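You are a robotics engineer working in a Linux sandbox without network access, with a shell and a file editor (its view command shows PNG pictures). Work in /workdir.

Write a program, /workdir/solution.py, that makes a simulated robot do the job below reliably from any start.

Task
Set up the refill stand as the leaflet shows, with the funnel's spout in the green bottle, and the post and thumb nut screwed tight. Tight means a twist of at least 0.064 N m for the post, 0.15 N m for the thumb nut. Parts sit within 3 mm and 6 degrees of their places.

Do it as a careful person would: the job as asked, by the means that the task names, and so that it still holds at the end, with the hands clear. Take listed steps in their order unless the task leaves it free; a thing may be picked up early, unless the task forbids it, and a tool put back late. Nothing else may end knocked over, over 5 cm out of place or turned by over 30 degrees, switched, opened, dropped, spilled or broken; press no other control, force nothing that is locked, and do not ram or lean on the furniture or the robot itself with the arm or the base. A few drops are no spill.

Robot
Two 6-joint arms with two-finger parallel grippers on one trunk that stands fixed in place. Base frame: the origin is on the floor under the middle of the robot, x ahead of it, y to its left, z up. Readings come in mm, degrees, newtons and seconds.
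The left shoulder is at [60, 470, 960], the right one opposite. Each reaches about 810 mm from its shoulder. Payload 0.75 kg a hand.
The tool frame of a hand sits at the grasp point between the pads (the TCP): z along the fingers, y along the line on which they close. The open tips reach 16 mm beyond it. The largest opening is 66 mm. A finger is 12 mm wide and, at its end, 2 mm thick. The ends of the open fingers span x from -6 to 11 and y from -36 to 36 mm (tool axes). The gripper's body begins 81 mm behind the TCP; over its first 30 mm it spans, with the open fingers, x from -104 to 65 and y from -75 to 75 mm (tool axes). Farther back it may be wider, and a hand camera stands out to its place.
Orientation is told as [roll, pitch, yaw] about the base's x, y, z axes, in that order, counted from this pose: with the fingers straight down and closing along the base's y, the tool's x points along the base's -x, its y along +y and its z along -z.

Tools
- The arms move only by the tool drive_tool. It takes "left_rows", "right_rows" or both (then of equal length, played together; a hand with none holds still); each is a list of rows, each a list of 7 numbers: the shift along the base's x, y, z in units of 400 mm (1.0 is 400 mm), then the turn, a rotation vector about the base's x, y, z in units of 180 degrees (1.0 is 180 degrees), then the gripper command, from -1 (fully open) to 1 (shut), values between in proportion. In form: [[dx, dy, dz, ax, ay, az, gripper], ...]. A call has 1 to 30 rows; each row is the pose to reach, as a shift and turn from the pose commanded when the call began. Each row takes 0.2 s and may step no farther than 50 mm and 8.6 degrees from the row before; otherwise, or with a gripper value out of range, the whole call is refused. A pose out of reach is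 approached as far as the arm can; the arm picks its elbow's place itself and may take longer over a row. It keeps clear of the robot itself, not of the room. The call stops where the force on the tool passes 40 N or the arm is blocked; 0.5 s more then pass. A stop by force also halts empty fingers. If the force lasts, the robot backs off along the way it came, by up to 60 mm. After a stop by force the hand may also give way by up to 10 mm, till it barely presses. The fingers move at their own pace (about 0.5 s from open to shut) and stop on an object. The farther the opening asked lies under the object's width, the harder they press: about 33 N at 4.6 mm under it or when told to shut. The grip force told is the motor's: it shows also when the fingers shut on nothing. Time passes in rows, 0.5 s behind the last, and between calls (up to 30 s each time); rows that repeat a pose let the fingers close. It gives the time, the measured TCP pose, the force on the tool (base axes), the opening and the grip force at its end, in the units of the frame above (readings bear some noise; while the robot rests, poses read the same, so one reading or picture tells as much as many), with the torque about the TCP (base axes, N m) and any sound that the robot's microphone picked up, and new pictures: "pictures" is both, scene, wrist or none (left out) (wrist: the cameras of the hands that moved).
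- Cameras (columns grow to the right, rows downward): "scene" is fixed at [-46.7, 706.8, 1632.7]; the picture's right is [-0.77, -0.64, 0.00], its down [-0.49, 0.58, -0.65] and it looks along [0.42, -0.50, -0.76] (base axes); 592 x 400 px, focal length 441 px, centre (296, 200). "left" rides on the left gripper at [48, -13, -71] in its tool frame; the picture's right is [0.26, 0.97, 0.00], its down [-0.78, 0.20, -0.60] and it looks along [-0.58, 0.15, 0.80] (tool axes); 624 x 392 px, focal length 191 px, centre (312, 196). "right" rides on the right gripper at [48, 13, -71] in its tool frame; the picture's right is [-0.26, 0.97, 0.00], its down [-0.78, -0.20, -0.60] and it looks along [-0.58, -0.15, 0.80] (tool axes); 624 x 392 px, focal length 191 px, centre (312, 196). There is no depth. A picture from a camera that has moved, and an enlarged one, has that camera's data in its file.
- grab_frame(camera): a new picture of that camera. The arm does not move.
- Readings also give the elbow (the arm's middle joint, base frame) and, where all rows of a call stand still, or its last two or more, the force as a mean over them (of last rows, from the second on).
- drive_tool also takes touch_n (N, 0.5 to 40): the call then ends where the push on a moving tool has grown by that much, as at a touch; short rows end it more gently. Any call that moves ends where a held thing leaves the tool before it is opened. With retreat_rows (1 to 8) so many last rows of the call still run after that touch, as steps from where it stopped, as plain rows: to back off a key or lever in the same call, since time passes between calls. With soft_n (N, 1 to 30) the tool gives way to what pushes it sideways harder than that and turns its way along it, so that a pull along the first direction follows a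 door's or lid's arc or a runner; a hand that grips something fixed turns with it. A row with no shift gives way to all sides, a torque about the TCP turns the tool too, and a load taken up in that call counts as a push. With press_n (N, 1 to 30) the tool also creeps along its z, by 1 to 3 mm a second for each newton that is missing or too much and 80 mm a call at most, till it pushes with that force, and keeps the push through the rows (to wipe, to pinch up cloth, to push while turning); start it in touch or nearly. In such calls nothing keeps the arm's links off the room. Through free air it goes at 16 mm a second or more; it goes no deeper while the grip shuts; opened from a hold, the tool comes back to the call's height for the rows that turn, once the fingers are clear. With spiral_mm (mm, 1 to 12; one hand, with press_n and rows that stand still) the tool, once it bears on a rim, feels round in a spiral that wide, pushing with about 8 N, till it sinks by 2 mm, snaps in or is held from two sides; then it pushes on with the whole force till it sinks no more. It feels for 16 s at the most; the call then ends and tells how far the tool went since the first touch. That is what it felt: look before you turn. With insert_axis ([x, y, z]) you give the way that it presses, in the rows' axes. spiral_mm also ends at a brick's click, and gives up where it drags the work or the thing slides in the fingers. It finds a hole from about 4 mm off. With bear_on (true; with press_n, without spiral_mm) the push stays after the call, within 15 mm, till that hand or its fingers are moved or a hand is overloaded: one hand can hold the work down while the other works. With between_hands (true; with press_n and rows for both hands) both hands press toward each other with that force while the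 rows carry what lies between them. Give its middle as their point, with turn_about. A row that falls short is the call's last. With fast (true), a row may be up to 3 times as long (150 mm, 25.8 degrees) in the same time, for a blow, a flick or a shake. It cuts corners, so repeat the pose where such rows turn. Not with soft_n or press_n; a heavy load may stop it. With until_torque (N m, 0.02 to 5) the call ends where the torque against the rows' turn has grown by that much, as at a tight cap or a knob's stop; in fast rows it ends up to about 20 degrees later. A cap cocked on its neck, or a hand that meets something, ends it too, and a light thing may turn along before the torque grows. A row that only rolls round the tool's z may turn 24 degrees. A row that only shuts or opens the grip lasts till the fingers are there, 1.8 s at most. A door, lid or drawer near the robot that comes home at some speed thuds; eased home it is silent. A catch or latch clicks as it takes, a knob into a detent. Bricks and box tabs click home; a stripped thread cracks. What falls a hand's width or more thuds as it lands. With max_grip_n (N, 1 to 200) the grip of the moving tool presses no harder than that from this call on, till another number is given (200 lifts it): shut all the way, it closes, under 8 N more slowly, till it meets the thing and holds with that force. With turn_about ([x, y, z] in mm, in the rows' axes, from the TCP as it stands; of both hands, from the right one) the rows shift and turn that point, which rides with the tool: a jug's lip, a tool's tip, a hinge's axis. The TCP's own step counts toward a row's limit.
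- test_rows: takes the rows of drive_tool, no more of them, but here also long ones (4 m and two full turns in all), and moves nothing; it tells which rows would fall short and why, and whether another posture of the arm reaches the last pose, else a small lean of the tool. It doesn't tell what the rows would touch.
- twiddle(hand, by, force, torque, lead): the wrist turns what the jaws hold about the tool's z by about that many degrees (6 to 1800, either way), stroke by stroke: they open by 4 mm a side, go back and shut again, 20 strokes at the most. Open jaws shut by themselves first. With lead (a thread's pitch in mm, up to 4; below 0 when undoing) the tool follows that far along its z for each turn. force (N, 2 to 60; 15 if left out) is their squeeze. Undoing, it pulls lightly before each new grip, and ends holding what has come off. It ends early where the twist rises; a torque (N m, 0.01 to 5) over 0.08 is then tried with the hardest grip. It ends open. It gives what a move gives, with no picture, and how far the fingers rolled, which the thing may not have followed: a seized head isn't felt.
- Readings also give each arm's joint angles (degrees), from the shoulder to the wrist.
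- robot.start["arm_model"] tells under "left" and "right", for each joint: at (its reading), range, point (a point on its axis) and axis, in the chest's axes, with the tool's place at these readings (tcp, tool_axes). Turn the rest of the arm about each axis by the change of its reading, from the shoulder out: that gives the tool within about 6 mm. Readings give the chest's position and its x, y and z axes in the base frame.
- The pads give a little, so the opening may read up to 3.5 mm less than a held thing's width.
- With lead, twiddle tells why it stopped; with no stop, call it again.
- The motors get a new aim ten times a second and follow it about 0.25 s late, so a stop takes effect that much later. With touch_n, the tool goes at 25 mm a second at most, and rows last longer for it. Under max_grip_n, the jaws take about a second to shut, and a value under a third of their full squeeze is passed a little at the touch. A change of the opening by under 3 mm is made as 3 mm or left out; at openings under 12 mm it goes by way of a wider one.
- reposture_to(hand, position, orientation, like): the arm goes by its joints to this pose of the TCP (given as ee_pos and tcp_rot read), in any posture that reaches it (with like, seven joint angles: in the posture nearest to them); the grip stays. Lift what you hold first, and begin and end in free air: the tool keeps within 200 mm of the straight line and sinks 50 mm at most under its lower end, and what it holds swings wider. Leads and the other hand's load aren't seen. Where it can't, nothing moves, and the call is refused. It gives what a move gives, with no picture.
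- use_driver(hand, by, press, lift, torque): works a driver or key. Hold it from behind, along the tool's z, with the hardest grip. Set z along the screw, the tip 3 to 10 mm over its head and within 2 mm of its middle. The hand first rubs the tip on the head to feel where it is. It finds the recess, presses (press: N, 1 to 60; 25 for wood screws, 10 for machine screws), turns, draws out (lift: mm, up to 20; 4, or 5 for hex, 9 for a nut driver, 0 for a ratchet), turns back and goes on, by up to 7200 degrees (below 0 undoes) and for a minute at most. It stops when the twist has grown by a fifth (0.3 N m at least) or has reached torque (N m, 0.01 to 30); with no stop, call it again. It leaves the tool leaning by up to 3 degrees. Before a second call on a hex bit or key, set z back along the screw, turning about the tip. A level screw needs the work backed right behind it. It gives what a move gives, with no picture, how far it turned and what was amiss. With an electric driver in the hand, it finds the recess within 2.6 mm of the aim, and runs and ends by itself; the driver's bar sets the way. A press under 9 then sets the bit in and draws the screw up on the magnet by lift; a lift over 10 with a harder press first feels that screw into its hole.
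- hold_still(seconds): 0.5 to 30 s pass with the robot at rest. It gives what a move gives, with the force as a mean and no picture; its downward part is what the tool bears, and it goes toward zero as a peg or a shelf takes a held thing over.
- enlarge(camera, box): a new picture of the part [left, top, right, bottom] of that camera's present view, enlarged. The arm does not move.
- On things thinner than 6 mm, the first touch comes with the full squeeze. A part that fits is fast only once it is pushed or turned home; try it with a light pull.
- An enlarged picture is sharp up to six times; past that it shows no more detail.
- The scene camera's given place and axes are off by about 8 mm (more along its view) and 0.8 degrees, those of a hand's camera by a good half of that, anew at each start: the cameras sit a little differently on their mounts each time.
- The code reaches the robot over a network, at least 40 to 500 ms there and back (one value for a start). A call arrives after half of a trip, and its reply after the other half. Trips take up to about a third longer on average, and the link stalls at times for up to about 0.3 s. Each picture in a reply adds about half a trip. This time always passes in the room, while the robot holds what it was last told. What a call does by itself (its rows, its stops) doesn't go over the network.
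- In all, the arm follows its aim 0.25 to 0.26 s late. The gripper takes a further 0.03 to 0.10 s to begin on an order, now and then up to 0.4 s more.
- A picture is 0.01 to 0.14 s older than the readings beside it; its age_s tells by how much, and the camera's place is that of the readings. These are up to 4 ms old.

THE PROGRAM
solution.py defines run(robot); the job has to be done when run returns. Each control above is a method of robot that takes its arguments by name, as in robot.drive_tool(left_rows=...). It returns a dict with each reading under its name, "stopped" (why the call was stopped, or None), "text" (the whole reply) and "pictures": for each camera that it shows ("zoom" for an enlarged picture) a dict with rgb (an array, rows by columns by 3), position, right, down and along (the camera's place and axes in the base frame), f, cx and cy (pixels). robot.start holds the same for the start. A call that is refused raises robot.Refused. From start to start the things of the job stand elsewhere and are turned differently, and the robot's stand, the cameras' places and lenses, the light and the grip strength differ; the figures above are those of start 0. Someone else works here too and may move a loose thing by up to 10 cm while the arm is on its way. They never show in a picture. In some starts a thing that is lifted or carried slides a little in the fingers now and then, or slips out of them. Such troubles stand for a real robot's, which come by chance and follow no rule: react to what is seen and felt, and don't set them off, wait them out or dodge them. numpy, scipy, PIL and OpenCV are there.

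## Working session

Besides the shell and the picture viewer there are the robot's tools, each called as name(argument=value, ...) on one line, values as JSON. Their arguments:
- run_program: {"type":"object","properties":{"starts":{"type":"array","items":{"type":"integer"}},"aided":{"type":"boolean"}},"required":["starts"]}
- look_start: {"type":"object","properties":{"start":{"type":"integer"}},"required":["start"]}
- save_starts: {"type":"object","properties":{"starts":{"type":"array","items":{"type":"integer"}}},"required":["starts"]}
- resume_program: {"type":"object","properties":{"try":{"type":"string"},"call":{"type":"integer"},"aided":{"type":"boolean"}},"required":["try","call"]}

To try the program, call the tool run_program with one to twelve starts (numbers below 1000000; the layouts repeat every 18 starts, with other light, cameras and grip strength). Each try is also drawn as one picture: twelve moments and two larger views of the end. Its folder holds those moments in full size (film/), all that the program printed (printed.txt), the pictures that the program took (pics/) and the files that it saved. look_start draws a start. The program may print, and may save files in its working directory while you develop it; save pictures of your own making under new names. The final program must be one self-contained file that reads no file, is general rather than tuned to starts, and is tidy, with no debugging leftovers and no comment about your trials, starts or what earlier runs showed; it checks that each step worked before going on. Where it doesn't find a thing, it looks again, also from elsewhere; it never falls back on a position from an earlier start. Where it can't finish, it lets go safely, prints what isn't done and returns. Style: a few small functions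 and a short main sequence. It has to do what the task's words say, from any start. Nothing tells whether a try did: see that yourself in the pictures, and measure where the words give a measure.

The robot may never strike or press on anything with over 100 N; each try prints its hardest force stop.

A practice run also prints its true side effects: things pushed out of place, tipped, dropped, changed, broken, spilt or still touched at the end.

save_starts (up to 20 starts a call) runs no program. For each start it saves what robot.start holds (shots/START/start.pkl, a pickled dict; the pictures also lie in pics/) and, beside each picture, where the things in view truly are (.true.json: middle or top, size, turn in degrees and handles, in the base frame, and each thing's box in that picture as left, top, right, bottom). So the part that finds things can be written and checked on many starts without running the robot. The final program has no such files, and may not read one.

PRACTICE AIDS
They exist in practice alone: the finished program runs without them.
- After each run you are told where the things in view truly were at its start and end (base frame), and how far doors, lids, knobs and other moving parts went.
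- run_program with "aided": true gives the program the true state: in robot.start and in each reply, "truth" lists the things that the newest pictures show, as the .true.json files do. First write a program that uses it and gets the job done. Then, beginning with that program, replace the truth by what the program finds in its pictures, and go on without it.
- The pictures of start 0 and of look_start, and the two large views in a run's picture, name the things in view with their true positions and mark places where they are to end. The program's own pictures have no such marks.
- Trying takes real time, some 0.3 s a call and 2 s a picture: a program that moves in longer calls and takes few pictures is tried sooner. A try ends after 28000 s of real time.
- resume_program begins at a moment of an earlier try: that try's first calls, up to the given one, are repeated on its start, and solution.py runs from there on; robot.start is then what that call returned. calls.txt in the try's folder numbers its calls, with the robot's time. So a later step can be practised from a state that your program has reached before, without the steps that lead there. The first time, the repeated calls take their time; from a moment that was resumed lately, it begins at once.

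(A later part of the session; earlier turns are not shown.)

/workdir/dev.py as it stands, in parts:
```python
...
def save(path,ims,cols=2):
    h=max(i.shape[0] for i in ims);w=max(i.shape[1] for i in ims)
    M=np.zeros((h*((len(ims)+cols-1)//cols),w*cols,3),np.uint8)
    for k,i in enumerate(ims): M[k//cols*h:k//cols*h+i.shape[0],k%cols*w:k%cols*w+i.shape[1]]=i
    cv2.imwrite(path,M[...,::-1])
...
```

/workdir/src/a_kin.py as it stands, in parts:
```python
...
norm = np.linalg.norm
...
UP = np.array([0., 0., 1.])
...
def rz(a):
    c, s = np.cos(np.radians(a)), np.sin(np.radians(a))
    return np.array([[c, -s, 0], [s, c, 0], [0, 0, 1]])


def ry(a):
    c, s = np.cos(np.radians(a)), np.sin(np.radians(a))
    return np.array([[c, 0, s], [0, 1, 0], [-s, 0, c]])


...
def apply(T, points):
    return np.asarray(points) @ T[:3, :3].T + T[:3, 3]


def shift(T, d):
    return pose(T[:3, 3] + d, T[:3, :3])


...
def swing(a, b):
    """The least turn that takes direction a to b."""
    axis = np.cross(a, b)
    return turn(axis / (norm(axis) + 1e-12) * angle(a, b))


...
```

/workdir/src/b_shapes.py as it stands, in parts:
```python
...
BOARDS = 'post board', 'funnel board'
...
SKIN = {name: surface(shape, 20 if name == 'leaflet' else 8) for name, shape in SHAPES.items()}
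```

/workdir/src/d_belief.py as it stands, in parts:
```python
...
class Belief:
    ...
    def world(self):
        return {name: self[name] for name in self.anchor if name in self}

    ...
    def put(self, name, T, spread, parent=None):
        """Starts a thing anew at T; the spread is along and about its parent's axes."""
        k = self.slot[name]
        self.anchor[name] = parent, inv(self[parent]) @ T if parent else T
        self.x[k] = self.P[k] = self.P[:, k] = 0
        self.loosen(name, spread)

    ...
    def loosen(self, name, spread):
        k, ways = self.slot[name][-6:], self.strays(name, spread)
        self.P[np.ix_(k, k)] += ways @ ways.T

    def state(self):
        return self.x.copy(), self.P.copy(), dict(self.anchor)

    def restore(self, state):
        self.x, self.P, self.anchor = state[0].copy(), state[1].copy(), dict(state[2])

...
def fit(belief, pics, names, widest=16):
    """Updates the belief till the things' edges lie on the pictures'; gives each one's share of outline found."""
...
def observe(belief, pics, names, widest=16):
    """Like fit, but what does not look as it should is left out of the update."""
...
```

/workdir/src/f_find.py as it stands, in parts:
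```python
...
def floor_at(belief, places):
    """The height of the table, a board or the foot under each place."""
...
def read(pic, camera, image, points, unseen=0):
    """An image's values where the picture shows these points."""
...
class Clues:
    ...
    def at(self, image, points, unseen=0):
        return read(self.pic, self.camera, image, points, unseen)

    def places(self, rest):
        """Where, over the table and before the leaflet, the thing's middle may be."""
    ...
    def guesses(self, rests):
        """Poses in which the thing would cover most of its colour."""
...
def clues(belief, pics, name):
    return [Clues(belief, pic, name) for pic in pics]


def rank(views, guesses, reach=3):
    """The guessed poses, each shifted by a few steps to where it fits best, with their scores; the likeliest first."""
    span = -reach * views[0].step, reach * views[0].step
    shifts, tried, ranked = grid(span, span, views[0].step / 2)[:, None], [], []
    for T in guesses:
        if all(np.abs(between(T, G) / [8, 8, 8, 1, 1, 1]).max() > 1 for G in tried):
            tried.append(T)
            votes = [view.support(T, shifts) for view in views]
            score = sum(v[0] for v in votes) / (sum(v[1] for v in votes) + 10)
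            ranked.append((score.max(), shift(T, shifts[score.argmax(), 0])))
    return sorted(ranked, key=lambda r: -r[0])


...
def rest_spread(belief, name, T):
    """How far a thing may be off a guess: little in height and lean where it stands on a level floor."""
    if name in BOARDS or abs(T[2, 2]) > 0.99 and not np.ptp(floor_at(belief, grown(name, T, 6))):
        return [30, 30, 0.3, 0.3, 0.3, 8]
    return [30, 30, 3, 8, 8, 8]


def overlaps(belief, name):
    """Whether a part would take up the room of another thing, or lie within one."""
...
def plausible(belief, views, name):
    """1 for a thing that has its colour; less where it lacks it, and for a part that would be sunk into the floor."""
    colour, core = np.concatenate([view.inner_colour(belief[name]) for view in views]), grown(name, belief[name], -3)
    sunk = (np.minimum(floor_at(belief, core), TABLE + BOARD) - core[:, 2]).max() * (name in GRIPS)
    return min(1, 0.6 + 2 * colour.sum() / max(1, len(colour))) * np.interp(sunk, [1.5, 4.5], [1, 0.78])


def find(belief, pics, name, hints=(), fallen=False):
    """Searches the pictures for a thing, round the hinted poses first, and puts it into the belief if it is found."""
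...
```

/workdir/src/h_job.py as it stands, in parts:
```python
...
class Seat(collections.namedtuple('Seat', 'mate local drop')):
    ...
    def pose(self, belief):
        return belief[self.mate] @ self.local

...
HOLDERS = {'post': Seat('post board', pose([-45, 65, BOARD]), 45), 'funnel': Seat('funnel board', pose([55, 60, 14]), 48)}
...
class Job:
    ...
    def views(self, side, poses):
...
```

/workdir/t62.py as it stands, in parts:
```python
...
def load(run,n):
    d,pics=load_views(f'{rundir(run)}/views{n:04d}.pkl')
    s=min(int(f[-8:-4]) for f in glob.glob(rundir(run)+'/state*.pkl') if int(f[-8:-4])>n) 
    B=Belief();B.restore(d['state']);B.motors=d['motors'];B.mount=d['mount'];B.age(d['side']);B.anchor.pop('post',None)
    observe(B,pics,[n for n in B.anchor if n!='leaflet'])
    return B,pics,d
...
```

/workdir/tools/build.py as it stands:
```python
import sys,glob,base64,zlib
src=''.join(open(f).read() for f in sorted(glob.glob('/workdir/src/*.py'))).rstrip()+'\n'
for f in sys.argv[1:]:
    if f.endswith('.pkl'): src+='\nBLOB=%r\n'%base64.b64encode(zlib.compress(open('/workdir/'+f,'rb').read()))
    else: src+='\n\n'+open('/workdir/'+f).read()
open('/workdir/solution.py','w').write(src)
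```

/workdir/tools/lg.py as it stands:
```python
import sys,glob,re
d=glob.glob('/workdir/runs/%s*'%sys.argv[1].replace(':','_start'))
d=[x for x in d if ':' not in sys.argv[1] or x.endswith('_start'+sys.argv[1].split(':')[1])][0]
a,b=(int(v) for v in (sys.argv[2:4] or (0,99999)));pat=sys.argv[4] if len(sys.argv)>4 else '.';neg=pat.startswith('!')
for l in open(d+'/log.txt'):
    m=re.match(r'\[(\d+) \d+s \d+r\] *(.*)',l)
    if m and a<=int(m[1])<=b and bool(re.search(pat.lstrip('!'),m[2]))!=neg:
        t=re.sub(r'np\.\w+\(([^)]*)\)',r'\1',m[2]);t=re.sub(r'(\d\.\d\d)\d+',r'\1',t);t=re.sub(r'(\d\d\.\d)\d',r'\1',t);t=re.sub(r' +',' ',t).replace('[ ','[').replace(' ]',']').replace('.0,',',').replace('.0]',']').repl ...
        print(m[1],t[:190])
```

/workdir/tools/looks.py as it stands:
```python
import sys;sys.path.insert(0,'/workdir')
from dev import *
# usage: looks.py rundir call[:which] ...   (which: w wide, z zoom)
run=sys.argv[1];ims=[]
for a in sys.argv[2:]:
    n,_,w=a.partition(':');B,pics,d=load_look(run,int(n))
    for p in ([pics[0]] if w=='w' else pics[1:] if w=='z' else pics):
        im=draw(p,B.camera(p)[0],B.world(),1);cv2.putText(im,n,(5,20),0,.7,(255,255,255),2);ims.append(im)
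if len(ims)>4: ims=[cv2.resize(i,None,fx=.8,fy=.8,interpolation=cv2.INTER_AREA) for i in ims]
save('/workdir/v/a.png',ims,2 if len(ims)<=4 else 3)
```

View /workdir/v/a.png

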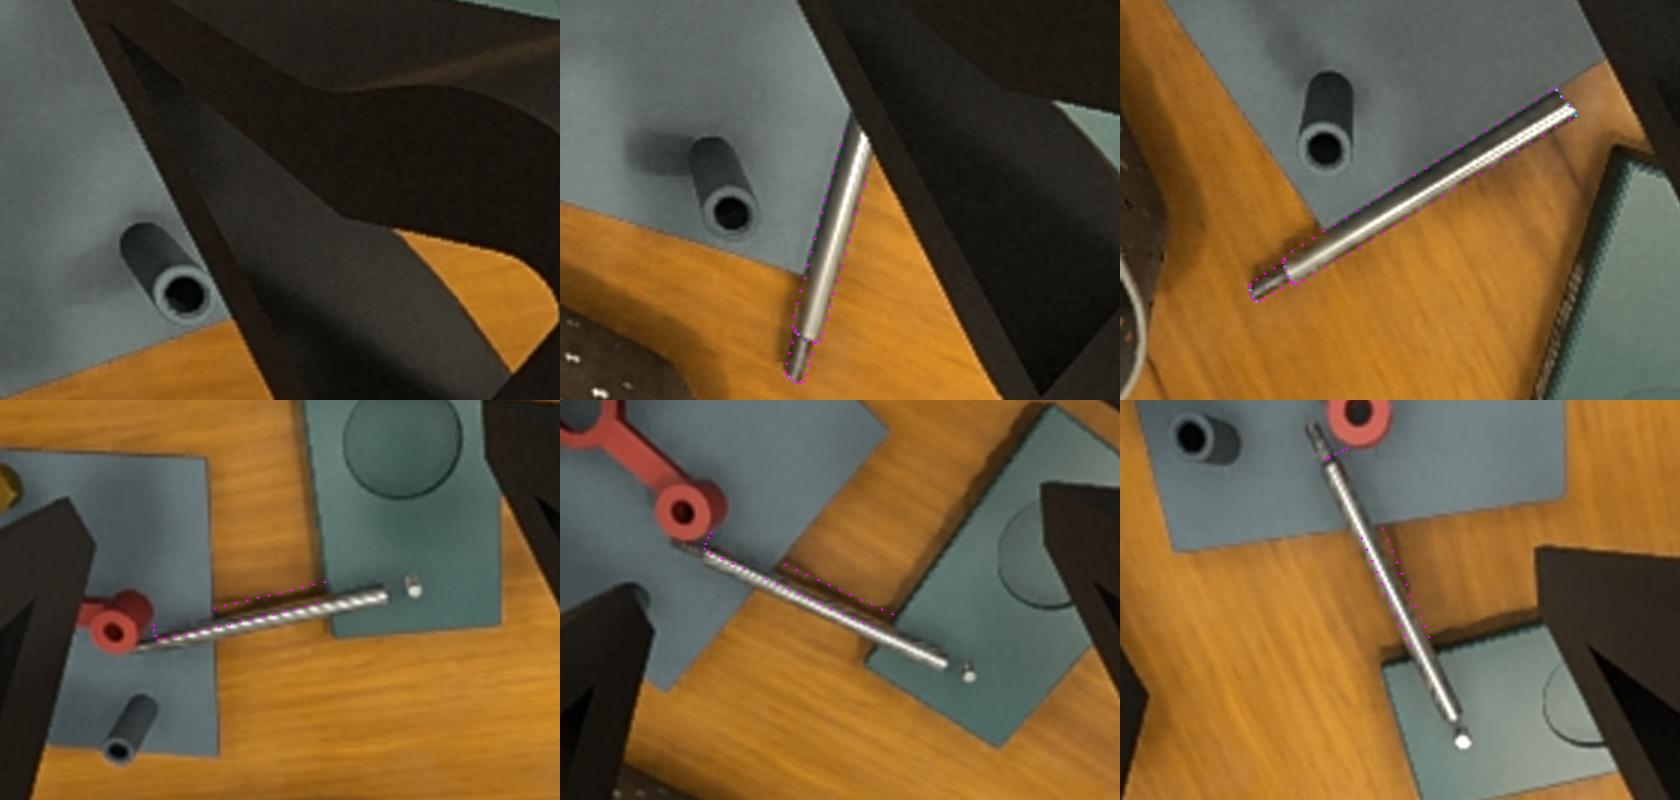

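```bash
cd /workdir && export OMP_NUM_THREADS=1 && grep -l "TROUBLE" runs/02[0-9]*/log.txt runs/03*/log.txt | xargs grep -H -E "(post|sleeve) err.*tilt [0-9.]+/(8[0-9]|9[0-9])" | cut -c1-150; cat > t63.py <<'EOF'
from t62 import *
import dev
def note(*w): pass
cases=[('031:63',n) for n in (131,146,162,176,191,207,221)]+[('031:66',n) for n in (152,167,183,197,212,228)]
def one(c):
    run,n=c
    B,pics,d=load(run,n);t=d['truth']['post']
    for b in (*BOARDS,'foot'): B.loosen(b,[1.5,1.5,0,0,0,1])
    observe(B,pics,[n for n in B.anchor if n!='leaflet'])
    t0=time.time();sc=find(B,pics,'post',[HOLDERS['post'].pose(B)],True)
    return '%s %d %.2f %s %.0fs'%(run,n,sc,(apply(B['post'],[0,0,83])-t['centre'],B['post'][:3,2]) if sc else '',time.time()-t0)
import multiprocessing as mp
print(*mp.Pool(4).map(one,cases),sep='\n')
EOF
nproc; python3 t63.py
```

```text
runs/024_start43/log.txt:[563 741s 851r]     sleeve err [ 2.71  1.47 -1.37] tilt 90.5/90 yaw 175.2/165.0 [482.0, -17.0, 777.0] @ 563
runs/024_start43/log.txt:[585 796s 893r]     sleeve err [ 2.58  0.97 -0.99] tilt 90.6/90 yaw 168.3/165.0 [482.0, -17.0, 777.0] @ 585
runs/024_start43/log.txt:[608 845s 929r]     sleeve err [ 2.69  0.93 -1.04] tilt 90.4/90 yaw 167.4/165.0 [482.0, -17.0, 777.0] @ 608
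runs/024_start43/log.txt:[631 895s 970r]     sleeve err [ 2.85  0.95 -1.08] tilt 90.3/90 yaw 166.9/165.0 [482.0, -17.0, 777.0] @ 631
runs/024_start43/log.txt:[654 944s 1013r]     sleeve err [ 2.89  0.98 -1.11] tilt 90.3/90 yaw 166.6/165.0 [482.0, -17.0, 777.0] @ 654
runs/024_start43/log.txt:[677 993s 1053r]     sleeve err [ 2.95  1.01 -1.11] tilt 90.2/90 yaw 166.5/165.0 [482.0, -17.0, 777.0] @ 677
runs/024_start43/log.txt:[700 1042s 1092r]     sleeve err [ 2.92  1.01 -1.09] tilt 90.2/90 yaw 166.3/165.0 [482.0, -17.0, 777.0] @ 700
runs/031_start63/log.txt:[221 424s 858r]     post err [-1.23 -3.22  0.15] tilt 90.6/90 yaw -170.0/100.0 [459.0, -110.0, 756.0] @ 221
runs/031_start66/log.txt:[228 397s 841r]     post err [  6.25 -12.18 -13.18] tilt 90.7/95 yaw 98.5/-176.0 [442.0, -219.0, 768.0] @ 228
1
031:63 131 0.00  9s
031:63 146 0.00  21s
031:63 162 0.00  17s
031:63 176 0.67 (array([-0.59, -3.65,  1.36]), array([ 0.98,  0.19, -0.03])) 9s
031:63 191 0.00  20s
031:63 207 0.00  17s
031:63 221 0.00  9s
031:66 152 0.00  10s
031:66 167 0.00  16s
031:66 183 0.00  15s
031:66 197 0.00  11s
031:66 212 0.00  15s
031:66 228 0.00  8s
```

```bash
cd /workdir && export OMP_NUM_THREADS=1 && cat > e.py <<'EOF'
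from tools.sub import sub
sub('f','''def tie(belief, pics, name):''','''def lying_near(belief, name, T):
    """Poses near that of a lying rod: turned a little or end for end, level or propped on what is under it."""
    centre = SKIN[name].mean(0)
    for yaw in (-6, -3, 0, 3, 6, 174, 177, 180, 183, 186) if abs(T[2, 2]) < 0.1 else ():
        poses = [pose(apply(T, centre), rz(yaw) @ T[:3, :3] @ ry(pitch)) @ pose(-centre) for pitch in range(-8, 9)]
        lifts = [(floor_at(belief, points) - points[:, 2]).max() for points in (apply(P, SKIN[name]) for P in poses)]
        yield from (poses[8], shift(poses[np.argmin(lifts)], min(lifts) * UP))


def tie(belief, pics, name):''')
sub('f','''    for score, T in ranked[:4 + 4 * fallen]:''','''    if fallen and name in ('post', 'sleeve'):
        ranked = rank(views, [P for _, T in ranked[:5] for P in (T, *lying_near(belief, name, T))])
    for score, T in ranked[:4 + 4 * fallen]:''')
sub('f','[8, 8, 8, 1, 1, 1]','[8, 8, 4, 1, 1, 1]')
EOF
python3 e.py; sed -i 's/mp.Pool(4).map(one,cases)/map(one,cases)/' t63.py; python3 t63.py
```

```text
031:63 131 0.00  6s
031:63 146 0.00  10s
031:63 162 0.00  8s
031:63 176 0.71 (array([-0.73, -3.85,  1.48]), array([ 0.98,  0.19, -0.04])) 5s
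031:63 191 0.00  11s
031:63 207 0.00  8s
031:63 221 0.00  5s
031:66 152 0.71 (array([-3.13, 24.53,  1.75]), array([-0.14,  0.98,  0.12])) 7s
031:66 167 0.65 (array([-3.06,  5.9 ,  3.01]), array([-0.13,  0.99,  0.1 ])) 11s
031:66 183 0.70 (array([-4.92, 16.68,  6.16]), array([-0.16,  0.98,  0.14])) 9s
031:66 197 0.57 (array([-1.58, 10.03, -3.38]), array([-0.05,  1.  , -0.03])) 6s
031:66 212 0.63 (array([-1.7 ,  6.64,  1.52]), array([-0.14,  0.98,  0.11])) 12s
031:66 228 0.00  9s
```

```bash
cd /workdir && export OMP_NUM_THREADS=1 && cat > t64.py <<'EOF'
from t62 import *
for run,n in [('031:63',n) for n in (131,146,176,221)]+[('031:66',n) for n in (152,167,183,197,212,228)]:
    B,pics,d=load(run,n);t=d['truth']['post']
    ax=np.array([.98,.18,0]) if '63' in run else np.array([.13,-.99,-.1]);ax/=norm(ax)
    off=np.array([-.7,-3.5,0]) if '63' in run else np.array([-2,5.5,0])
    start=B.state();views=clues(B,pics,'post')
    for s in (1,-1):
        out=[]
        for dz in (-24,-12,0,12,24):
            T=pose(np.array(t['centre'])+off+dz*ax,swing(UP,s*ax))@pose([0,0,-83])
            sc=rank(views,[T],0)[0][0]
            B.put('post',T,[3,3,3,3,3,3]);sh=fit(B,pics,['post'],4).get('post',0)
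            out.append('%.2f %.2f(%3.0f)'%(sc,sh,(apply(B['post'],[0,0,83])-t['centre']-off)@ax));B.restore(start)
        print(run,n,'%2d'%s,*out,sep=' | ')
EOF
python3 t64.py
```

```text
031:63 | 131 |  1 | 0.60 0.71(-23) | 0.56 0.62( -9) | 0.67 0.76(  0) | 0.51 0.61( 18) | 0.51 0.59( 22)
031:63 | 131 | -1 | 0.56 0.64(-23) | 0.51 0.63(-12) | 0.60 0.68( -1) | 0.47 0.57(  7) | 0.44 0.53( 26)
031:63 | 146 |  1 | 0.51 0.65(-22) | 0.50 0.74( -3) | 0.62 0.74( -0) | 0.46 0.58( 14) | 0.44 0.58( 22)
031:63 | 146 | -1 | 0.45 0.62(-22) | 0.44 0.56(-14) | 0.55 0.65( -2) | 0.42 0.60(  5) | 0.38 0.45( 24)
031:63 | 176 |  1 | 0.53 0.60(-21) | 0.45 0.45(-13) | 0.68 0.61(  0) | 0.42 0.43( 13) | 0.47 0.47( 21)
031:63 | 176 | -1 | 0.58 0.63(-22) | 0.48 0.55(-14) | 0.62 0.63( -1) | 0.47 0.53(  9) | 0.44 0.43( 26)
031:63 | 221 |  1 | 0.53 0.58(-20) | 0.45 0.51( -9) | 0.68 0.67(  0) | 0.41 0.53( 16) | 0.47 0.48( 26)
031:63 | 221 | -1 | 0.61 0.63(-22) | 0.47 0.56(-13) | 0.64 0.63( -1) | 0.45 0.54(  9) | 0.42 0.44( 23)
031:66 | 152 |  1 | 0.58 0.54(-20) | 0.56 0.53(-11) | 0.67 0.57( -0) | 0.56 0.49( 11) | 0.52 0.48( 20)
031:66 | 152 | -1 | 0.66 0.53(-21) | 0.56 0.52(-12) | 0.63 0.55( -2) | 0.50 0.49( 12) | 0.47 0.47( 25)
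031:66 | 167 |  1 | 0.49 0.50(-20) | 0.50 0.51(-11) | 0.63 0.59(  0) | 0.54 0.58(  3) | 0.49 0.45( 23)
031:66 | 167 | -1 | 0.60 0.56(-21) | 0.53 0.56(-12) | 0.63 0.55( -0) | 0.51 0.49( 12) | 0.43 0.50( 24)
031:66 | 183 |  1 | 0.49 0.58(-23) | 0.47 0.64(-11) | 0.55 0.69( -1) | 0.52 0.65( 13) | 0.47 0.62( 27)
031:66 | 183 | -1 | 0.54 0.62(-22) | 0.48 0.58(-11) | 0.54 0.63( -1) | 0.57 0.62( 10) | 0.51 0.51( 25)
031:66 | 197 |  1 | 0.50 0.52(-22) | 0.54 0.57( -8) | 0.53 0.60( -1) | 0.36 0.43( 11) | 0.34 0.53( 21)
031:66 | 197 | -1 | 0.55 0.47(-23) | 0.59 0.50(-19) | 0.57 0.56( -4) | 0.48 0.49(  9) | 0.38 0.47( 20)
031:66 | 212 |  1 | 0.48 0.52(-20) | 0.49 0.50(-12) | 0.64 0.60( -0) | 0.52 0.56(  2) | 0.48 0.50( 26)
031:66 | 212 | -1 | 0.59 0.55(-22) | 0.51 0.53(-13) | 0.62 0.55( -0) | 0.49 0.51( 13) | 0.42 0.51( 25)
031:66 | 228 |  1 | 0.54 0.65(-19) | 0.46 0.65(-11) | 0.57 0.67( -1) | 0.55 0.58( 13) | 0.48 0.68( 26)
031:66 | 228 | -1 | 0.55 0.64(-24) | 0.49 0.68(-13) | 0.54 0.70( -1) | 0.57 0.67( 11) | 0.52 0.49( 24)
```

```bash
cd /workdir && export OMP_NUM_THREADS=1 && cat > e.py <<'EOF'
from tools.sub import sub
import re
s=open('src/f_find.py').read()
a=s.index('def lying_near');b=s.index('def tie(')
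s=s[:a]+'''def refine_rod(belief, views, name, T):
    """The best pose near that of a lying rod: turned a little or end for end, level or propped on what is under it."""
    centre = SKIN[name].mean(0)
    for yaws in (-4, 0, 4), (-1.5, 0, 1.5, 180), (0, 180):
        options = []
        for yaw in yaws:
            poses = [pose(apply(T, centre), rz(yaw) @ T[:3, :3] @ ry(pitch)) @ pose(-centre) for pitch in range(-8, 9)]
            lifts = [(floor_at(belief, points) - points[:, 2]).max() for points in (apply(P, SKIN[name]) for P in poses)]
            options += poses[8], shift(poses[np.argmin(lifts)], min(lifts) * UP)
        score, T = rank(views, options, 4, 4)[0]
    return score, T


'''+s[b:]
open('src/f_find.py','w').write(s)
sub('f','''    if fallen and name in ('post', 'sleeve'):
        ranked = rank(views, [P for _, T in ranked[:5] for P in (T, *lying_near(belief, name, T))])
''','''    if name == 'post':
        ranked = sorted((refine_rod(belief, views, name, T) if abs(T[2, 2]) < 0.1 else (score, T) for score, T in ranked[:8]),
                        key=lambda r: -r[0])
''')
sub('f','def rank(views, guesses, reach=3):','def rank(views, guesses, reach=3, parts=2):')
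sub('f','views[0].step / 2)','views[0].step / parts)')
EOF
python3 e.py; python3 t63.py
```

```text
031:63 131 0.00  8s
031:63 146 0.00  13s
031:63 162 0.00  9s
031:63 176 0.66 (array([-0.61, -3.55,  0.62]), array([ 0.98,  0.18, -0.04])) 7s
031:63 191 0.00  13s
031:63 207 0.00  10s
031:63 221 0.00  6s
031:66 152 0.00  10s
031:66 167 0.61 (array([-7.58, -0.81, -3.59]), array([ 0.1 , -1.  , -0.02])) 15s
031:66 183 0.00  9s
031:66 197 0.56 (array([-7.37,  4.64, -3.45]), array([ 0.08, -0.99,  0.07])) 7s
031:66 212 0.74 (array([-1.71, 26.64,  0.74]), array([-0.11,  0.99,  0.07])) 16s
031:66 228 0.00  9s
```

```bash
cd /workdir && export OMP_NUM_THREADS=1 && cat > t64.py <<'EOF'
from t62 import *
for run,n in [('031:63',n) for n in (131,146,221)]+[('031:66',n) for n in (152,183,212,228)]:
    B,pics,d=load(run,n);t=d['truth']['post']
    off=np.array([-.7,-3.5,0]) if '63' in run else np.array([-2,5.5,0])
    start=B.state();views=clues(B,pics,'post');ranked=rank(views,[T for v in views for T in v.guesses([ry(0),ry(90)])])
    E=lambda T:'%s %s'%((apply(T,[0,0,83])-t['centre']-off).round(),T[:3,2])
    print(run,n)
    for sc0,T0 in ranked[:4]:
        if abs(T0[2,2])>.1: continue
        sc,T=refine_rod(B,views,'post',T0)
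        B.put('post',T,rest_spread(B,'post',T));sh=fit(B,pics,['post'],6.3).get('post',0)
        print('  %.2f'%sc0,E(T0),'-> %.2f'%sc,E(T),'-> %.2f'%sh,E(B['post']),'%.2f'%plausible(B,views,'post'),overlaps(B,'post'));B.restore(start)
EOF
python3 t64.py
```

```text
031:63 131
  0.45 [201. 156.   0.] [ 0.98 -0.21  0.  ] -> 0.53 [199. 150.   0.] [ 0.99 -0.11  0.  ] -> 0.51 [204. 152.  -0.] [ 0.99 -0.12  0.02] 1.00 False
  0.44 [197. 148.   0.] [1. 0. 0.] -> 0.53 [199. 150.   0.] [ 1.  -0.1  0. ] -> 0.52 [205. 151.   1.] [ 0.99 -0.11 -0.  ] 1.00 False
  0.43 [197. 183.   0.] [0.98 0.21 0.  ] -> 0.43 [197. 183.   0.] [0.98 0.18 0.  ] -> 0.54 [188. 181.   8.] [0.98 0.17 0.09] 1.00 False
031:63 146
  0.47 [185. 160.   0.] [1. 0. 0.] -> 0.50 [189. 162.   0.] [ 1.   -0.04  0.  ] -> 0.56 [190. 151.   4.] [ 0.98 -0.19  0.1 ] 0.82 False
  0.45 [189. 156.   0.] [ 0.98 -0.21  0.  ] -> 0.51 [187. 154.   0.] [ 0.99 -0.14  0.  ] -> 0.53 [190. 150.   5.] [ 0.98 -0.19  0.1 ] 0.90 False
031:63 221
  0.45 [ 235. -297.    0.] [1. 0. 0.] -> 0.55 [ 261. -297.    0.] [1. 0. 0.] -> 0.57 [ 261. -299.   -6.] [ 1.   -0.05 -0.07] 0.78 False
  0.42 [ 242. -297.    0.] [-1.  0.  0.] -> 0.55 [ 261. -297.    0.] [ 1. -0.  0.] -> 0.57 [ 261. -299.   -6.] [ 1.   -0.05 -0.07] 0.78 False
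031:66 152
  0.65 [  2.  24. -12.] [-0.1   0.99  0.  ] -> 0.70 [-0. 22.  1.] [-0.13  0.99  0.09] -> 0.74 [-1. 18.  2.] [-0.14  0.98  0.13] 0.99 False
  0.62 [  2.  24. -12.] [-0.1   0.99  0.  ] -> 0.70 [-0. 22.  1.] [-0.13  0.99  0.09] -> 0.74 [-1. 18.  2.] [-0.14  0.98  0.13] 0.99 False
  0.56 [  6.   0. -12.] [ 0.1  -0.99  0.  ] -> 0.69 [-2. 22.  2.] [-0.1   0.99  0.05] -> 0.54 [-4. 21.  2.] [-0.14  0.99  0.08] 1.00 False
  0.54 [  6.   0. -12.] [ 0.1  -0.99  0.  ] -> 0.69 [-2. 22.  2.] [-0.1   0.99  0.05] -> 0.54 [-4. 21.  2.] [-0.14  0.99  0.08] 1.00 False
031:66 183
  0.51 [  5.   1. -12.] [-0.1   0.99  0.  ] -> 0.47 [  2.  20. -12.] [-0.03  1.    0.  ] -> 0.00 [  4.  20. -14.] [-0.08  1.   -0.03] 0.78 False
  0.36 [176. 342. -12.] [-0.5   0.87  0.  ] -> 0.36 [201. 300. -12.] [ 0.44 -0.9   0.  ] -> 0.45 [209. 322. -10.] [ 0.53 -0.85  0.03] 1.00 False
  0.33 [188. 322. -12.] [ 0.5  -0.87  0.  ] -> 0.36 [203. 302. -12.] [ 0.41 -0.91  0.  ] -> 0.47 [224. 314. -22.] [ 0.56 -0.82 -0.13] 0.78 False
031:66 212
  0.57 [  5.  24. -12.] [-0.1   0.99  0.  ] -> 0.67 [-0. 22.  1.] [-0.13  0.99  0.09] -> 0.74 [ 0. 21.  1.] [-0.12  0.99  0.08] 1.00 False
  0.53 [  9.  -7. -12.] [-0.1   0.99  0.  ] -> 0.68 [-0. 22. -0.] [-0.1   0.99  0.07] -> 0.56 [-4. 22.  1.] [-0.12  0.99  0.08] 1.00 False
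  0.49 [  6.  23. -12.] [ 0.1  -0.99  0.  ] -> 0.60 [-2. 20.  3.] [-0.15  0.99  0.03] -> 0.73 [-0. 21.  1.] [-0.12  0.99  0.07] 1.00 False
  0.47 [  2.  20. -12.] [0.1  0.99 0.  ] -> 0.52 [  6.  34. -12.] [0.01 1.   0.  ] -> 0.56 [-5. 21. -5.] [-0.04  1.   -0.04] 1.00 False
031:66 228
  0.36 [176. 346. -12.] [-0.5   0.87  0.  ] -> 0.37 [191. 317. -12.] [-0.46  0.89  0.  ] -> 0.40 [210. 340. -24.] [-0.52  0.84 -0.15] 0.78 False
  0.33 [188. 322. -12.] [ 0.5  -0.87  0.  ] -> 0.36 [201. 302. -12.] [ 0.41 -0.91  0.  ] -> 0.41 [207. 325. -10.] [ 0.47 -0.88  0.03] 1.00 False
```

```bash
cd /workdir && export OMP_NUM_THREADS=1 && cat > t64.py <<'EOF'
from t62 import *
ims=[]
for run,n in [('031:63',n) for n in (131,221)]+[('031:66',n) for n in (228,)]:
    B,pics,d=load(run,n);t=d['truth']['post']
    ax=np.array([.98,.18,0]) if '63' in run else np.array([.13,-.99,-.1]);ax/=norm(ax)
    off=np.array([-.7,-3.5,0]) if '63' in run else np.array([-2,5.5,0])
    T=pose(np.array(t['centre'])+off,swing(UP,ax))@pose([0,0,-83]);views=clues(B,pics,'post')
    body=SKIN['post'][np.linspace(0,len(SKIN['post'])-1,50).astype(int)]
    for v in views:
        G=v.guesses([ry(90)]);pl=v.places(ry(90))
        print(run,n,'true cover %.1f'%v.at(v.blob,apply(T,body),.15).sum(),'best',[round(float(v.at(v.blob,apply(g,body),.15).sum()),1) for g in G[::10]],'near place %.0f'%norm(pl-apply(T,[0,0,80]),axis=1).min(),'nearest guess %.0f'%min([norm(apply(g,[0,0,83])-apply(T,[0,0,83])) for g in G]+[999]))
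    v=views[-1] if n!=228 else views[2];ims+=[v.pic.rgb,np.dstack([(v.blob*255).clip(0,255).astype(np.uint8)]*3)]
save('v/a.png',ims,2)
EOF
python3 t64.py
```

```text
031:63 131 true cover 17.2 best [31.4, 28.4, 25.3, 23.5] near place 3 nearest guess 201
031:63 131 true cover 17.7 best [38.4, 33.6, 31.1, 29.0] near place 3 nearest guess 191
031:63 131 true cover 17.6 best [29.7, 28.1, 25.2, 24.5] near place 3 nearest guess 165
031:63 221 true cover 7.5 best [31.5, 25.0, 20.1, 18.3] near place 38 nearest guess 160
031:63 221 true cover 12.7 best [32.7, 22.7, 20.6, 19.5] near place 3 nearest guess 150
031:63 221 true cover 16.8 best [25.9, 21.3, 20.7, 19.4] near place 3 nearest guess 139
031:66 228 true cover 10.2 best [30.3, 27.8, 26.9, 25.8] near place 16 nearest guess 388
031:66 228 true cover 20.1 best [32.1, 29.4, 27.4, 25.9] near place 13 nearest guess 385
031:66 228 true cover 7.5 best [23.5, 18.8, 18.4, 17.8] near place 50 nearest guess 357
031:66 228 true cover 7.5 best [19.8, 17.3, 16.6, 15.4] near place 81 nearest guess 351
031:66 228 true cover 7.5 best [30.3, 28.7, 27.3, 25.6] near place 60 nearest guess 384
```

View /workdir/v/a.png

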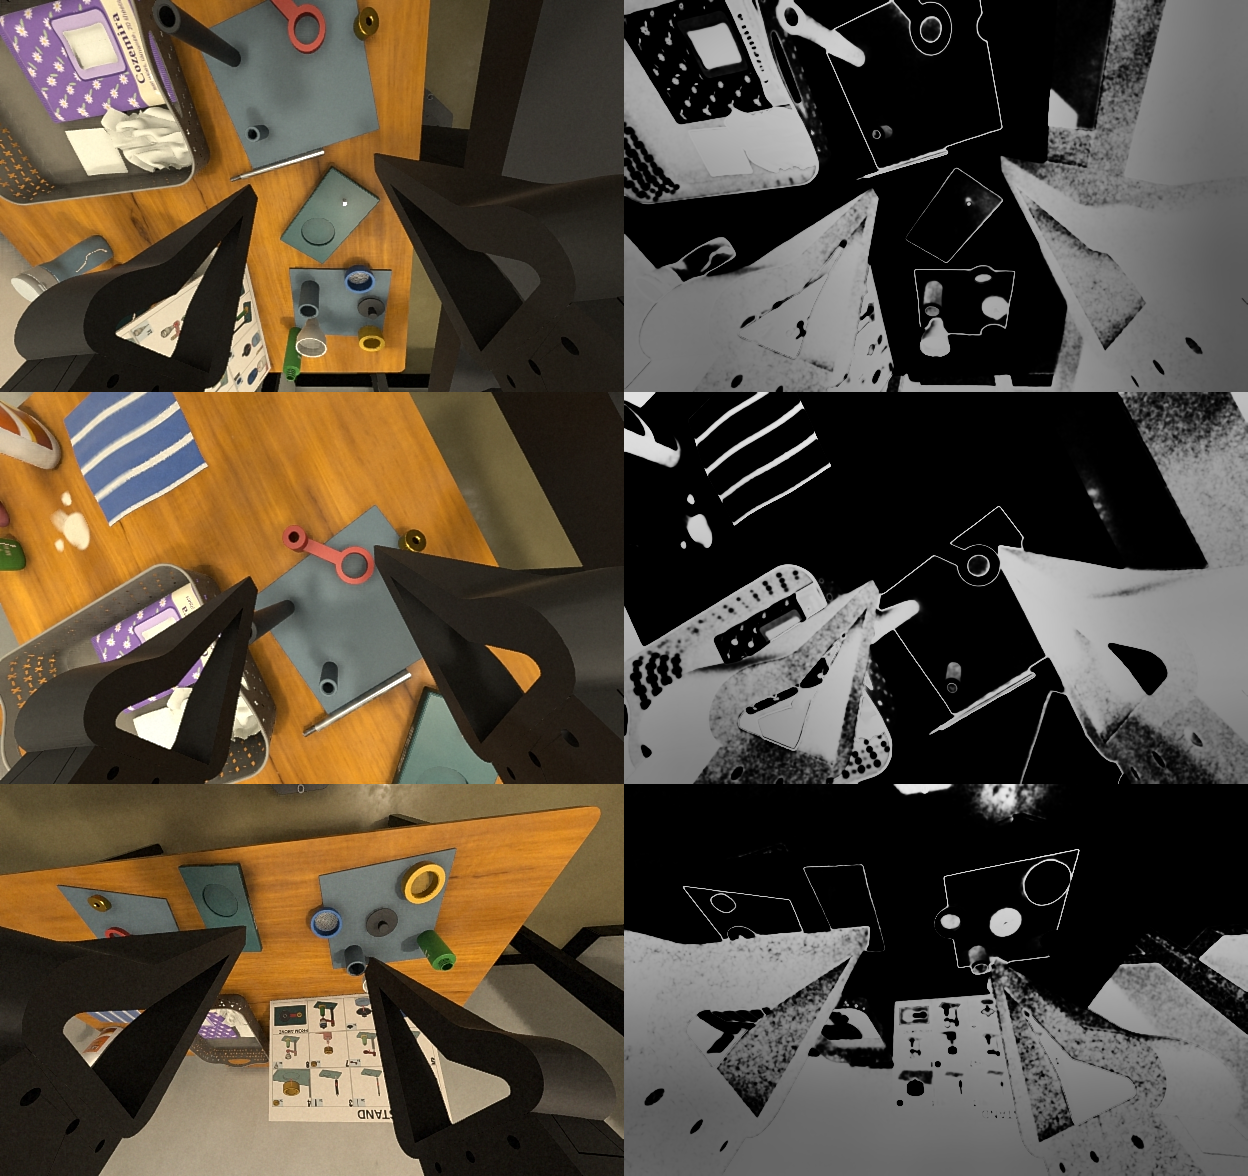

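```bash
cd /workdir && export OMP_NUM_THREADS=1 && cat > e.py <<'EOF'
from tools.sub import sub
sub('f','''        self.blob = self.colour * (1 - 0.7 * cv2.blur(self.colour, (int(size * 2),) * 2))
''','''        self.blob = self.colour * (1 - 0.7 * cv2.blur(self.colour, (int(size * 2),) * 2))
        if name == 'post':
            self.blob = np.maximum(0, cv2.blur(self.colour, (7, 7)) - cv2.blur(self.colour, (35, 35))) * 1.5
''')
sub('f','''    centre = SKIN[name].mean(0)
    for yaws in''','''    centre, axis = SKIN[name].mean(0), SKIN[name] * UP
    others = cKDTree(np.vstack([apply(P, SKIN[n]) for n, P in belief.world().items() if n not in BOARDS]))
    for yaws in''')
sub('f','''        score, T = rank(views, options, 4, 4)[0]
''','''        score, T = max(((score - 0.1 * (others.query(apply(P, axis))[0].min() < 4), P)
                        for score, P in rank(views, options, 4, 4)), key=lambda r: r[0])
''')
EOF
python3 e.py; python3 t63.py
```

```text
031:63 131 0.73 (array([-1.14, -2.7 ,  0.42]), array([ 0.99,  0.17, -0.01])) 9s
031:63 146 0.77 (array([-1.46, -2.89,  0.98]), array([ 0.98,  0.18, -0.01])) 15s
031:63 162 0.76 (array([-2.55,  0.83,  3.24]), array([ 0.99,  0.16, -0.  ])) 13s
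031:63 176 0.69 (array([-0.8 , -4.38,  2.75]), array([ 0.98,  0.2 , -0.05])) 7s
031:63 191 0.73 (array([-0.36, -2.47, -0.01]), array([ 0.98,  0.18, -0.03])) 17s
031:63 207 0.79 (array([-3.28,  0.51,  2.96]), array([-0.99, -0.15,  0.01])) 14s
031:63 221 0.73 (array([-1.  , -3.98,  2.24]), array([ 0.98,  0.18, -0.03])) 7s
031:66 152 0.60 (array([-1.58,  5.84,  1.49]), array([ 0.16, -0.98, -0.12])) 14s
031:66 167 0.75 (array([-1.49,  5.22,  2.71]), array([ 0.13, -0.99, -0.1 ])) 16s
031:66 183 0.71 (array([-5.92, 18.84,  8.39]), array([-0.16,  0.98,  0.14])) 10s
031:66 197 0.58 (array([-6.73,  5.51,  4.03]), array([ 0.08, -1.  , -0.02])) 6s
031:66 212 0.77 (array([-1.31,  5.96,  2.48]), array([ 0.13, -0.99, -0.09])) 17s
031:66 228 0.68 (array([-6.08, 24.23,  7.8 ]), array([-0.17,  0.97,  0.19])) 9s
```

```bash
cd /workdir && export OMP_NUM_THREADS=1 && cat > e.py <<'EOF'
from tools.sub import sub
s=open('src/f_find.py').read()
a=s.index('def refine_rod');b=s.index('def tie(')
s=s[:a]+'''def refine_post(belief, views, T):
    """The best pose near that of the lying post: turned a little or end for end, level or propped on what is under it."""
    skin, centre = SKIN['post'], SKIN['post'].mean(0)
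    others = cKDTree(np.vstack([apply(P, SKIN[n]) for n, P in belief.world().items() if n not in BOARDS]))
    for yaws in (-4, 0, 4), (-1.5, 0, 1.5, 180), (0, 180):
        options = []
        for yaw in yaws:
            poses = [pose(apply(T, centre), rz(yaw) @ T[:3, :3] @ ry(pitch)) @ pose(-centre) for pitch in range(-8, 9)]
            lifts = [(floor_at(belief, points) - points[:, 2]).max() for points in (apply(P, skin) for P in poses)]
            options += poses[8], shift(poses[np.argmin(lifts)], min(lifts) * UP)
        score, T = max(((score - 0.1 * (others.query(apply(P, skin * UP))[0].min() < 4), P)
                        for score, P in rank(views, options, 4, 4)), key=lambda r: r[0])
    return score, T


'''+s[b:]
open('src/f_find.py','w').write(s)
sub('f','''        ranked = sorted((refine_rod(belief, views, name, T) if abs(T[2, 2]) < 0.1 else (score, T) for score, T in ranked[:8]),
''','''        ranked = sorted((refine_post(belief, views, T) if abs(T[2, 2]) < 0.1 else (score, T) for score, T in ranked[:8]),
''')
sub('f','''        self.blob = self.colour * (1 - 0.7 * cv2.blur(self.colour, (int(size * 2),) * 2))
        if name == 'post':
            self.blob = np.maximum(0, cv2.blur(self.colour, (7, 7)) - cv2.blur(self.colour, (35, 35))) * 1.5
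''','''        if name == 'post':
            self.blob = 1.5 * np.maximum(0, cv2.blur(self.colour, (7, 7)) - cv2.blur(self.colour, (35, 35)))
        else:
            self.blob = self.colour * (1 - 0.7 * cv2.blur(self.colour, (int(size * 2),) * 2))
''')
EOF
python3 e.py; cat tools/tr.py | head -20; for s in 89 70 86; do python3 tools/tr.py 031:$s 9 3 | cut -c1-170; done
```

```text
import sys,subprocess
# tr.py run nbefore maxtroubles [skip]
out=subprocess.run(['python3','/workdir/tools/lg.py',sys.argv[1],'0','99999','!CHECK|hint|^place|^look|^shove'],capture_output=True,text=True).stdout.split('\n')
nb,mx=int(sys.argv[2]),int(sys.argv[3]);sk=int(sys.argv[4]) if len(sys.argv)>4 else 0;last=-1;k=0
for i,l in enumerate(out):
    if 'TROUBLE' in l:
        k+=1
        if k<=sk: continue
        if k>mx+sk: break
        a=max(last+1,i-nb)
        if a>last+1: print('...')
        print('\n'.join(x[:170] for x in out[a:i+1]));last=i
...
132 seen [441.8 -58.9 749.3] 28.8
157 pushed 8 65 67.5 [414.4 -29.5 749.6] 50.7 [5.16 67.5 0.34]
160 seen [415.0 -25.3 749.4] 49.7
160 awkward 0.00
160 foot err [0.07 -0.4 -0.42] tilt 0.1/0 yaw 49.8/50.0 [415, -25, 765] @ 160
161 STEP mount post
161 sits post [-60.4 -158.6 -14.9] 0.14 -152.1
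161 plan post (5.62, 'right') 0.00 12 None
175 STOPPED drive_tool stopped in row 8 (right hand): the held thing left the tool; the commanded pose is now the measured one
176 TROUBLE the right arm was stopped None
...
595 sits thumb nut [-12.1 -179. -164.] 26.0 -68.0
595 plan thumb nut (10.8, 'right') 20.0 28 None
618 in hand [4.56 -0.09 15.6] [-0.3 -0.01 -0.95] 26.6
634 lined up 1.00 [0.27 0.26 12.6] 1.05
635 down [0.15 0.36 7.48] [-0.3, 1, 1.9] 0
636 down [0.14 0.99 2.29] [-0.7, -0.9, 1.8] 0
637 down [-0.01 0.81 1.19] [-3.9, -5.3, 11.3] 1
640 seen [-0.98 1.52 2.48] 1.70
646 sits thumb nut [-1.74 2.99 4.93] 1.87 -44.1
646 TROUBLE the thumb nut does not sit right thumb nut
...
467 down [0.46 0.72 -1.85] [-0.9, 2.3, 3.8] 0
470 seen [0.25 0.6 -2.02] 0.70
476 sits bottle [-0.01 -0.03 -1.5] 0.23 -139.8
476 bottle err [-1.55 4.24 0.38] tilt 0.5/0 yaw -89.0/-131.0 [376, -41, 810] @ 476
476 foot err [-1.36 3.17 -0.52] tilt 0.3/0 yaw 50.8/50.0 [358, -62, 765] @ 476
477 STEP mount ring arm
477 sits ring arm [-62.6 -87.2 -126.4] 1.12 -140.7
477 plan ring arm (5.53, 'right') 0.00 28 None
483 again ring arm 0.09
483 TROUBLE the ring arm is not where it was ring arm
...
40 strainer err [-0.8 7.08 0.88] tilt 3.6/0 yaw -2.7/66.0 [372, 82, 766] @ 36
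40 funnel err [-2.84 8.61 2.72] tilt 1.1/0 yaw 11.0/-170.0 [464, 108, 798] @ 40
40 lid err [-2.27 5.43 0.02] tilt 0.3/0 yaw -1.2/-74.0 [344, 161, 770] @ 40
40 post err [4.23 4.87 -0.47] tilt 0.8/0 yaw -93.4/-94.0 [405, -298, 839] @ 40
40 sleeve err [4.66 4.5 0.09] tilt 0.5/0 yaw 3.7/-94.0 [398, -397, 815] @ 40
40 ring arm err [4.05 4.26 0.45] tilt 1.2/0 yaw 22.7/22.0 [327, -257, 771] @ 40
40 thumb nut err [3.67 6.78 2.23] tilt 26.5/22 yaw 2.3/169.0 [448, -320, 762] @ 40
41 STEP position foot
46 again foot 0.06
46 TROUBLE the foot is not where it was foot
```

```bash
cd /workdir && export OMP_NUM_THREADS=1 && python3 tools/lg.py 031:89 640 700 | grep -v -E " (down|regrip|stroke|ring miss|hint)" | cut -c1-170 | head -30; python3 tools/looks.py 031:89 640:z 646:z
```

```text
640 look right {funnelB:.71 postB:.58 foot:.81 cup:.74 bottle:.70 funnel:.68 sleeve:.83 ringarm:.72 thumbnut:.82}
640 seen [-0.98 1.52 2.48] 1.70
646 look right {funnelB:.70 postB:.58 foot:.79 cup:.56 bottle:.74 funnel:.71 sleeve:.82 ringarm:.63 thumbnut:.80}
646 sits thumb nut [-1.74 2.99 4.93] 1.87 -44.1
646 TROUBLE the thumb nut does not sit right thumb nut
647 CHECKPOINT trouble 647
660 review thumb nut {funnelB:.73 postB:.75 foot:.78 cup:.79 bottle:.69 strainer:.50 funnel:.76 lid:.68 sleeve:.75 ringarm:.73 thumbnut:.62}
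660 review thumb nut {funnelB:.73 postB:.75 foot:.79 cup:.79 bottle:.70 strainer:.50 funnel:.76 lid:.67 sleeve:.75 ringarm:.73 thumbnut:.65}
660 find thumb nut [0.48 0.44 0.44 0.42] 0.67
660 thumb nut err [-1.11 0.85 0.79] tilt 2.8/0 yaw 50.2/-70.0 [382, -64, 928] @ 660
660 STEP mount thumb nut
660 sits thumb nut [-0.99 1.04 1.57] 3.02 0.28
660 thumb nut err [-1.11 0.85 0.79] tilt 2.8/0 yaw 50.2/-70.0 [382, -64, 928] @ 660
660 foot err [0.29 1.42 -0.66] tilt 0.2/0 yaw 49.9/49.0 [414, -26, 765] @ 660
661 CHECKPOINT mount thumb nut 661
661 STEP screw thumb nut
666 look right {funnelB:.79 postB:.76 foot:.82 cup:.81 bottle:.81 funnel:.74 sleeve:.80 ringarm:.81 thumbnut:.78}
671 look right {funnelB:.79 postB:.77 foot:.79 cup:.73 bottle:.75 funnel:.72 sleeve:.80 ringarm:.78 thumbnut:.79}
672 steady 3.92
677 look left {funnelB:.67 postB:.78 foot:.79 cup:.83 bottle:.72 strainer:.69 funnel:.68 sleeve:.81 ringarm:.78 thumbnut:.77}
682 look left {funnelB:.69 postB:.79 foot:.81 cup:.77 bottle:.75 strainer:.68 sleeve:.77 ringarm:.80 thumbnut:.77}
693 look left {funnelB:.81 postB:.80 foot:.73 cup:.78 bottle:.78 sleeve:.80 ringarm:.82 thumbnut:.81}
699 look right {funnelB:.66 postB:.79 foot:.77 cup:.72 bottle:.72 strainer:.66 lid:.16 sleeve:.76 ringarm:.73 thumbnut:.80}
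```

View /workdir/v/a.png

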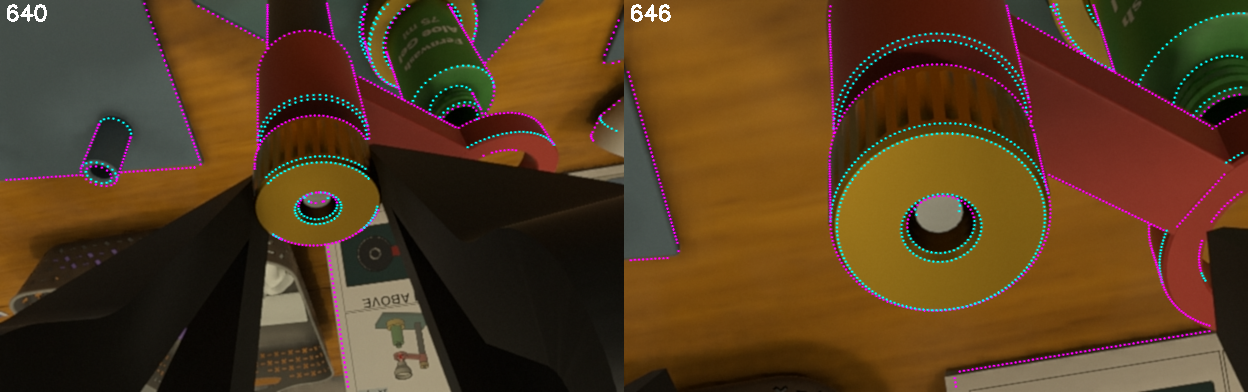

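```bash
cd /workdir && export OMP_NUM_THREADS=1 && mkdir -p old/src_v7 && cp src/*.py old/src_v7/ && python3 tools/build.py devlog.py && python3 -c "
import importlib.util as u
s=u.spec_from_file_location('s','solution.py');m=u.module_from_spec(s);s.loader.exec_module(m)"; rm -f log.txt; python3 -m pyflakes solution.py 2>&1 | head
```

```text
python3.13: No module named pyflakes
```

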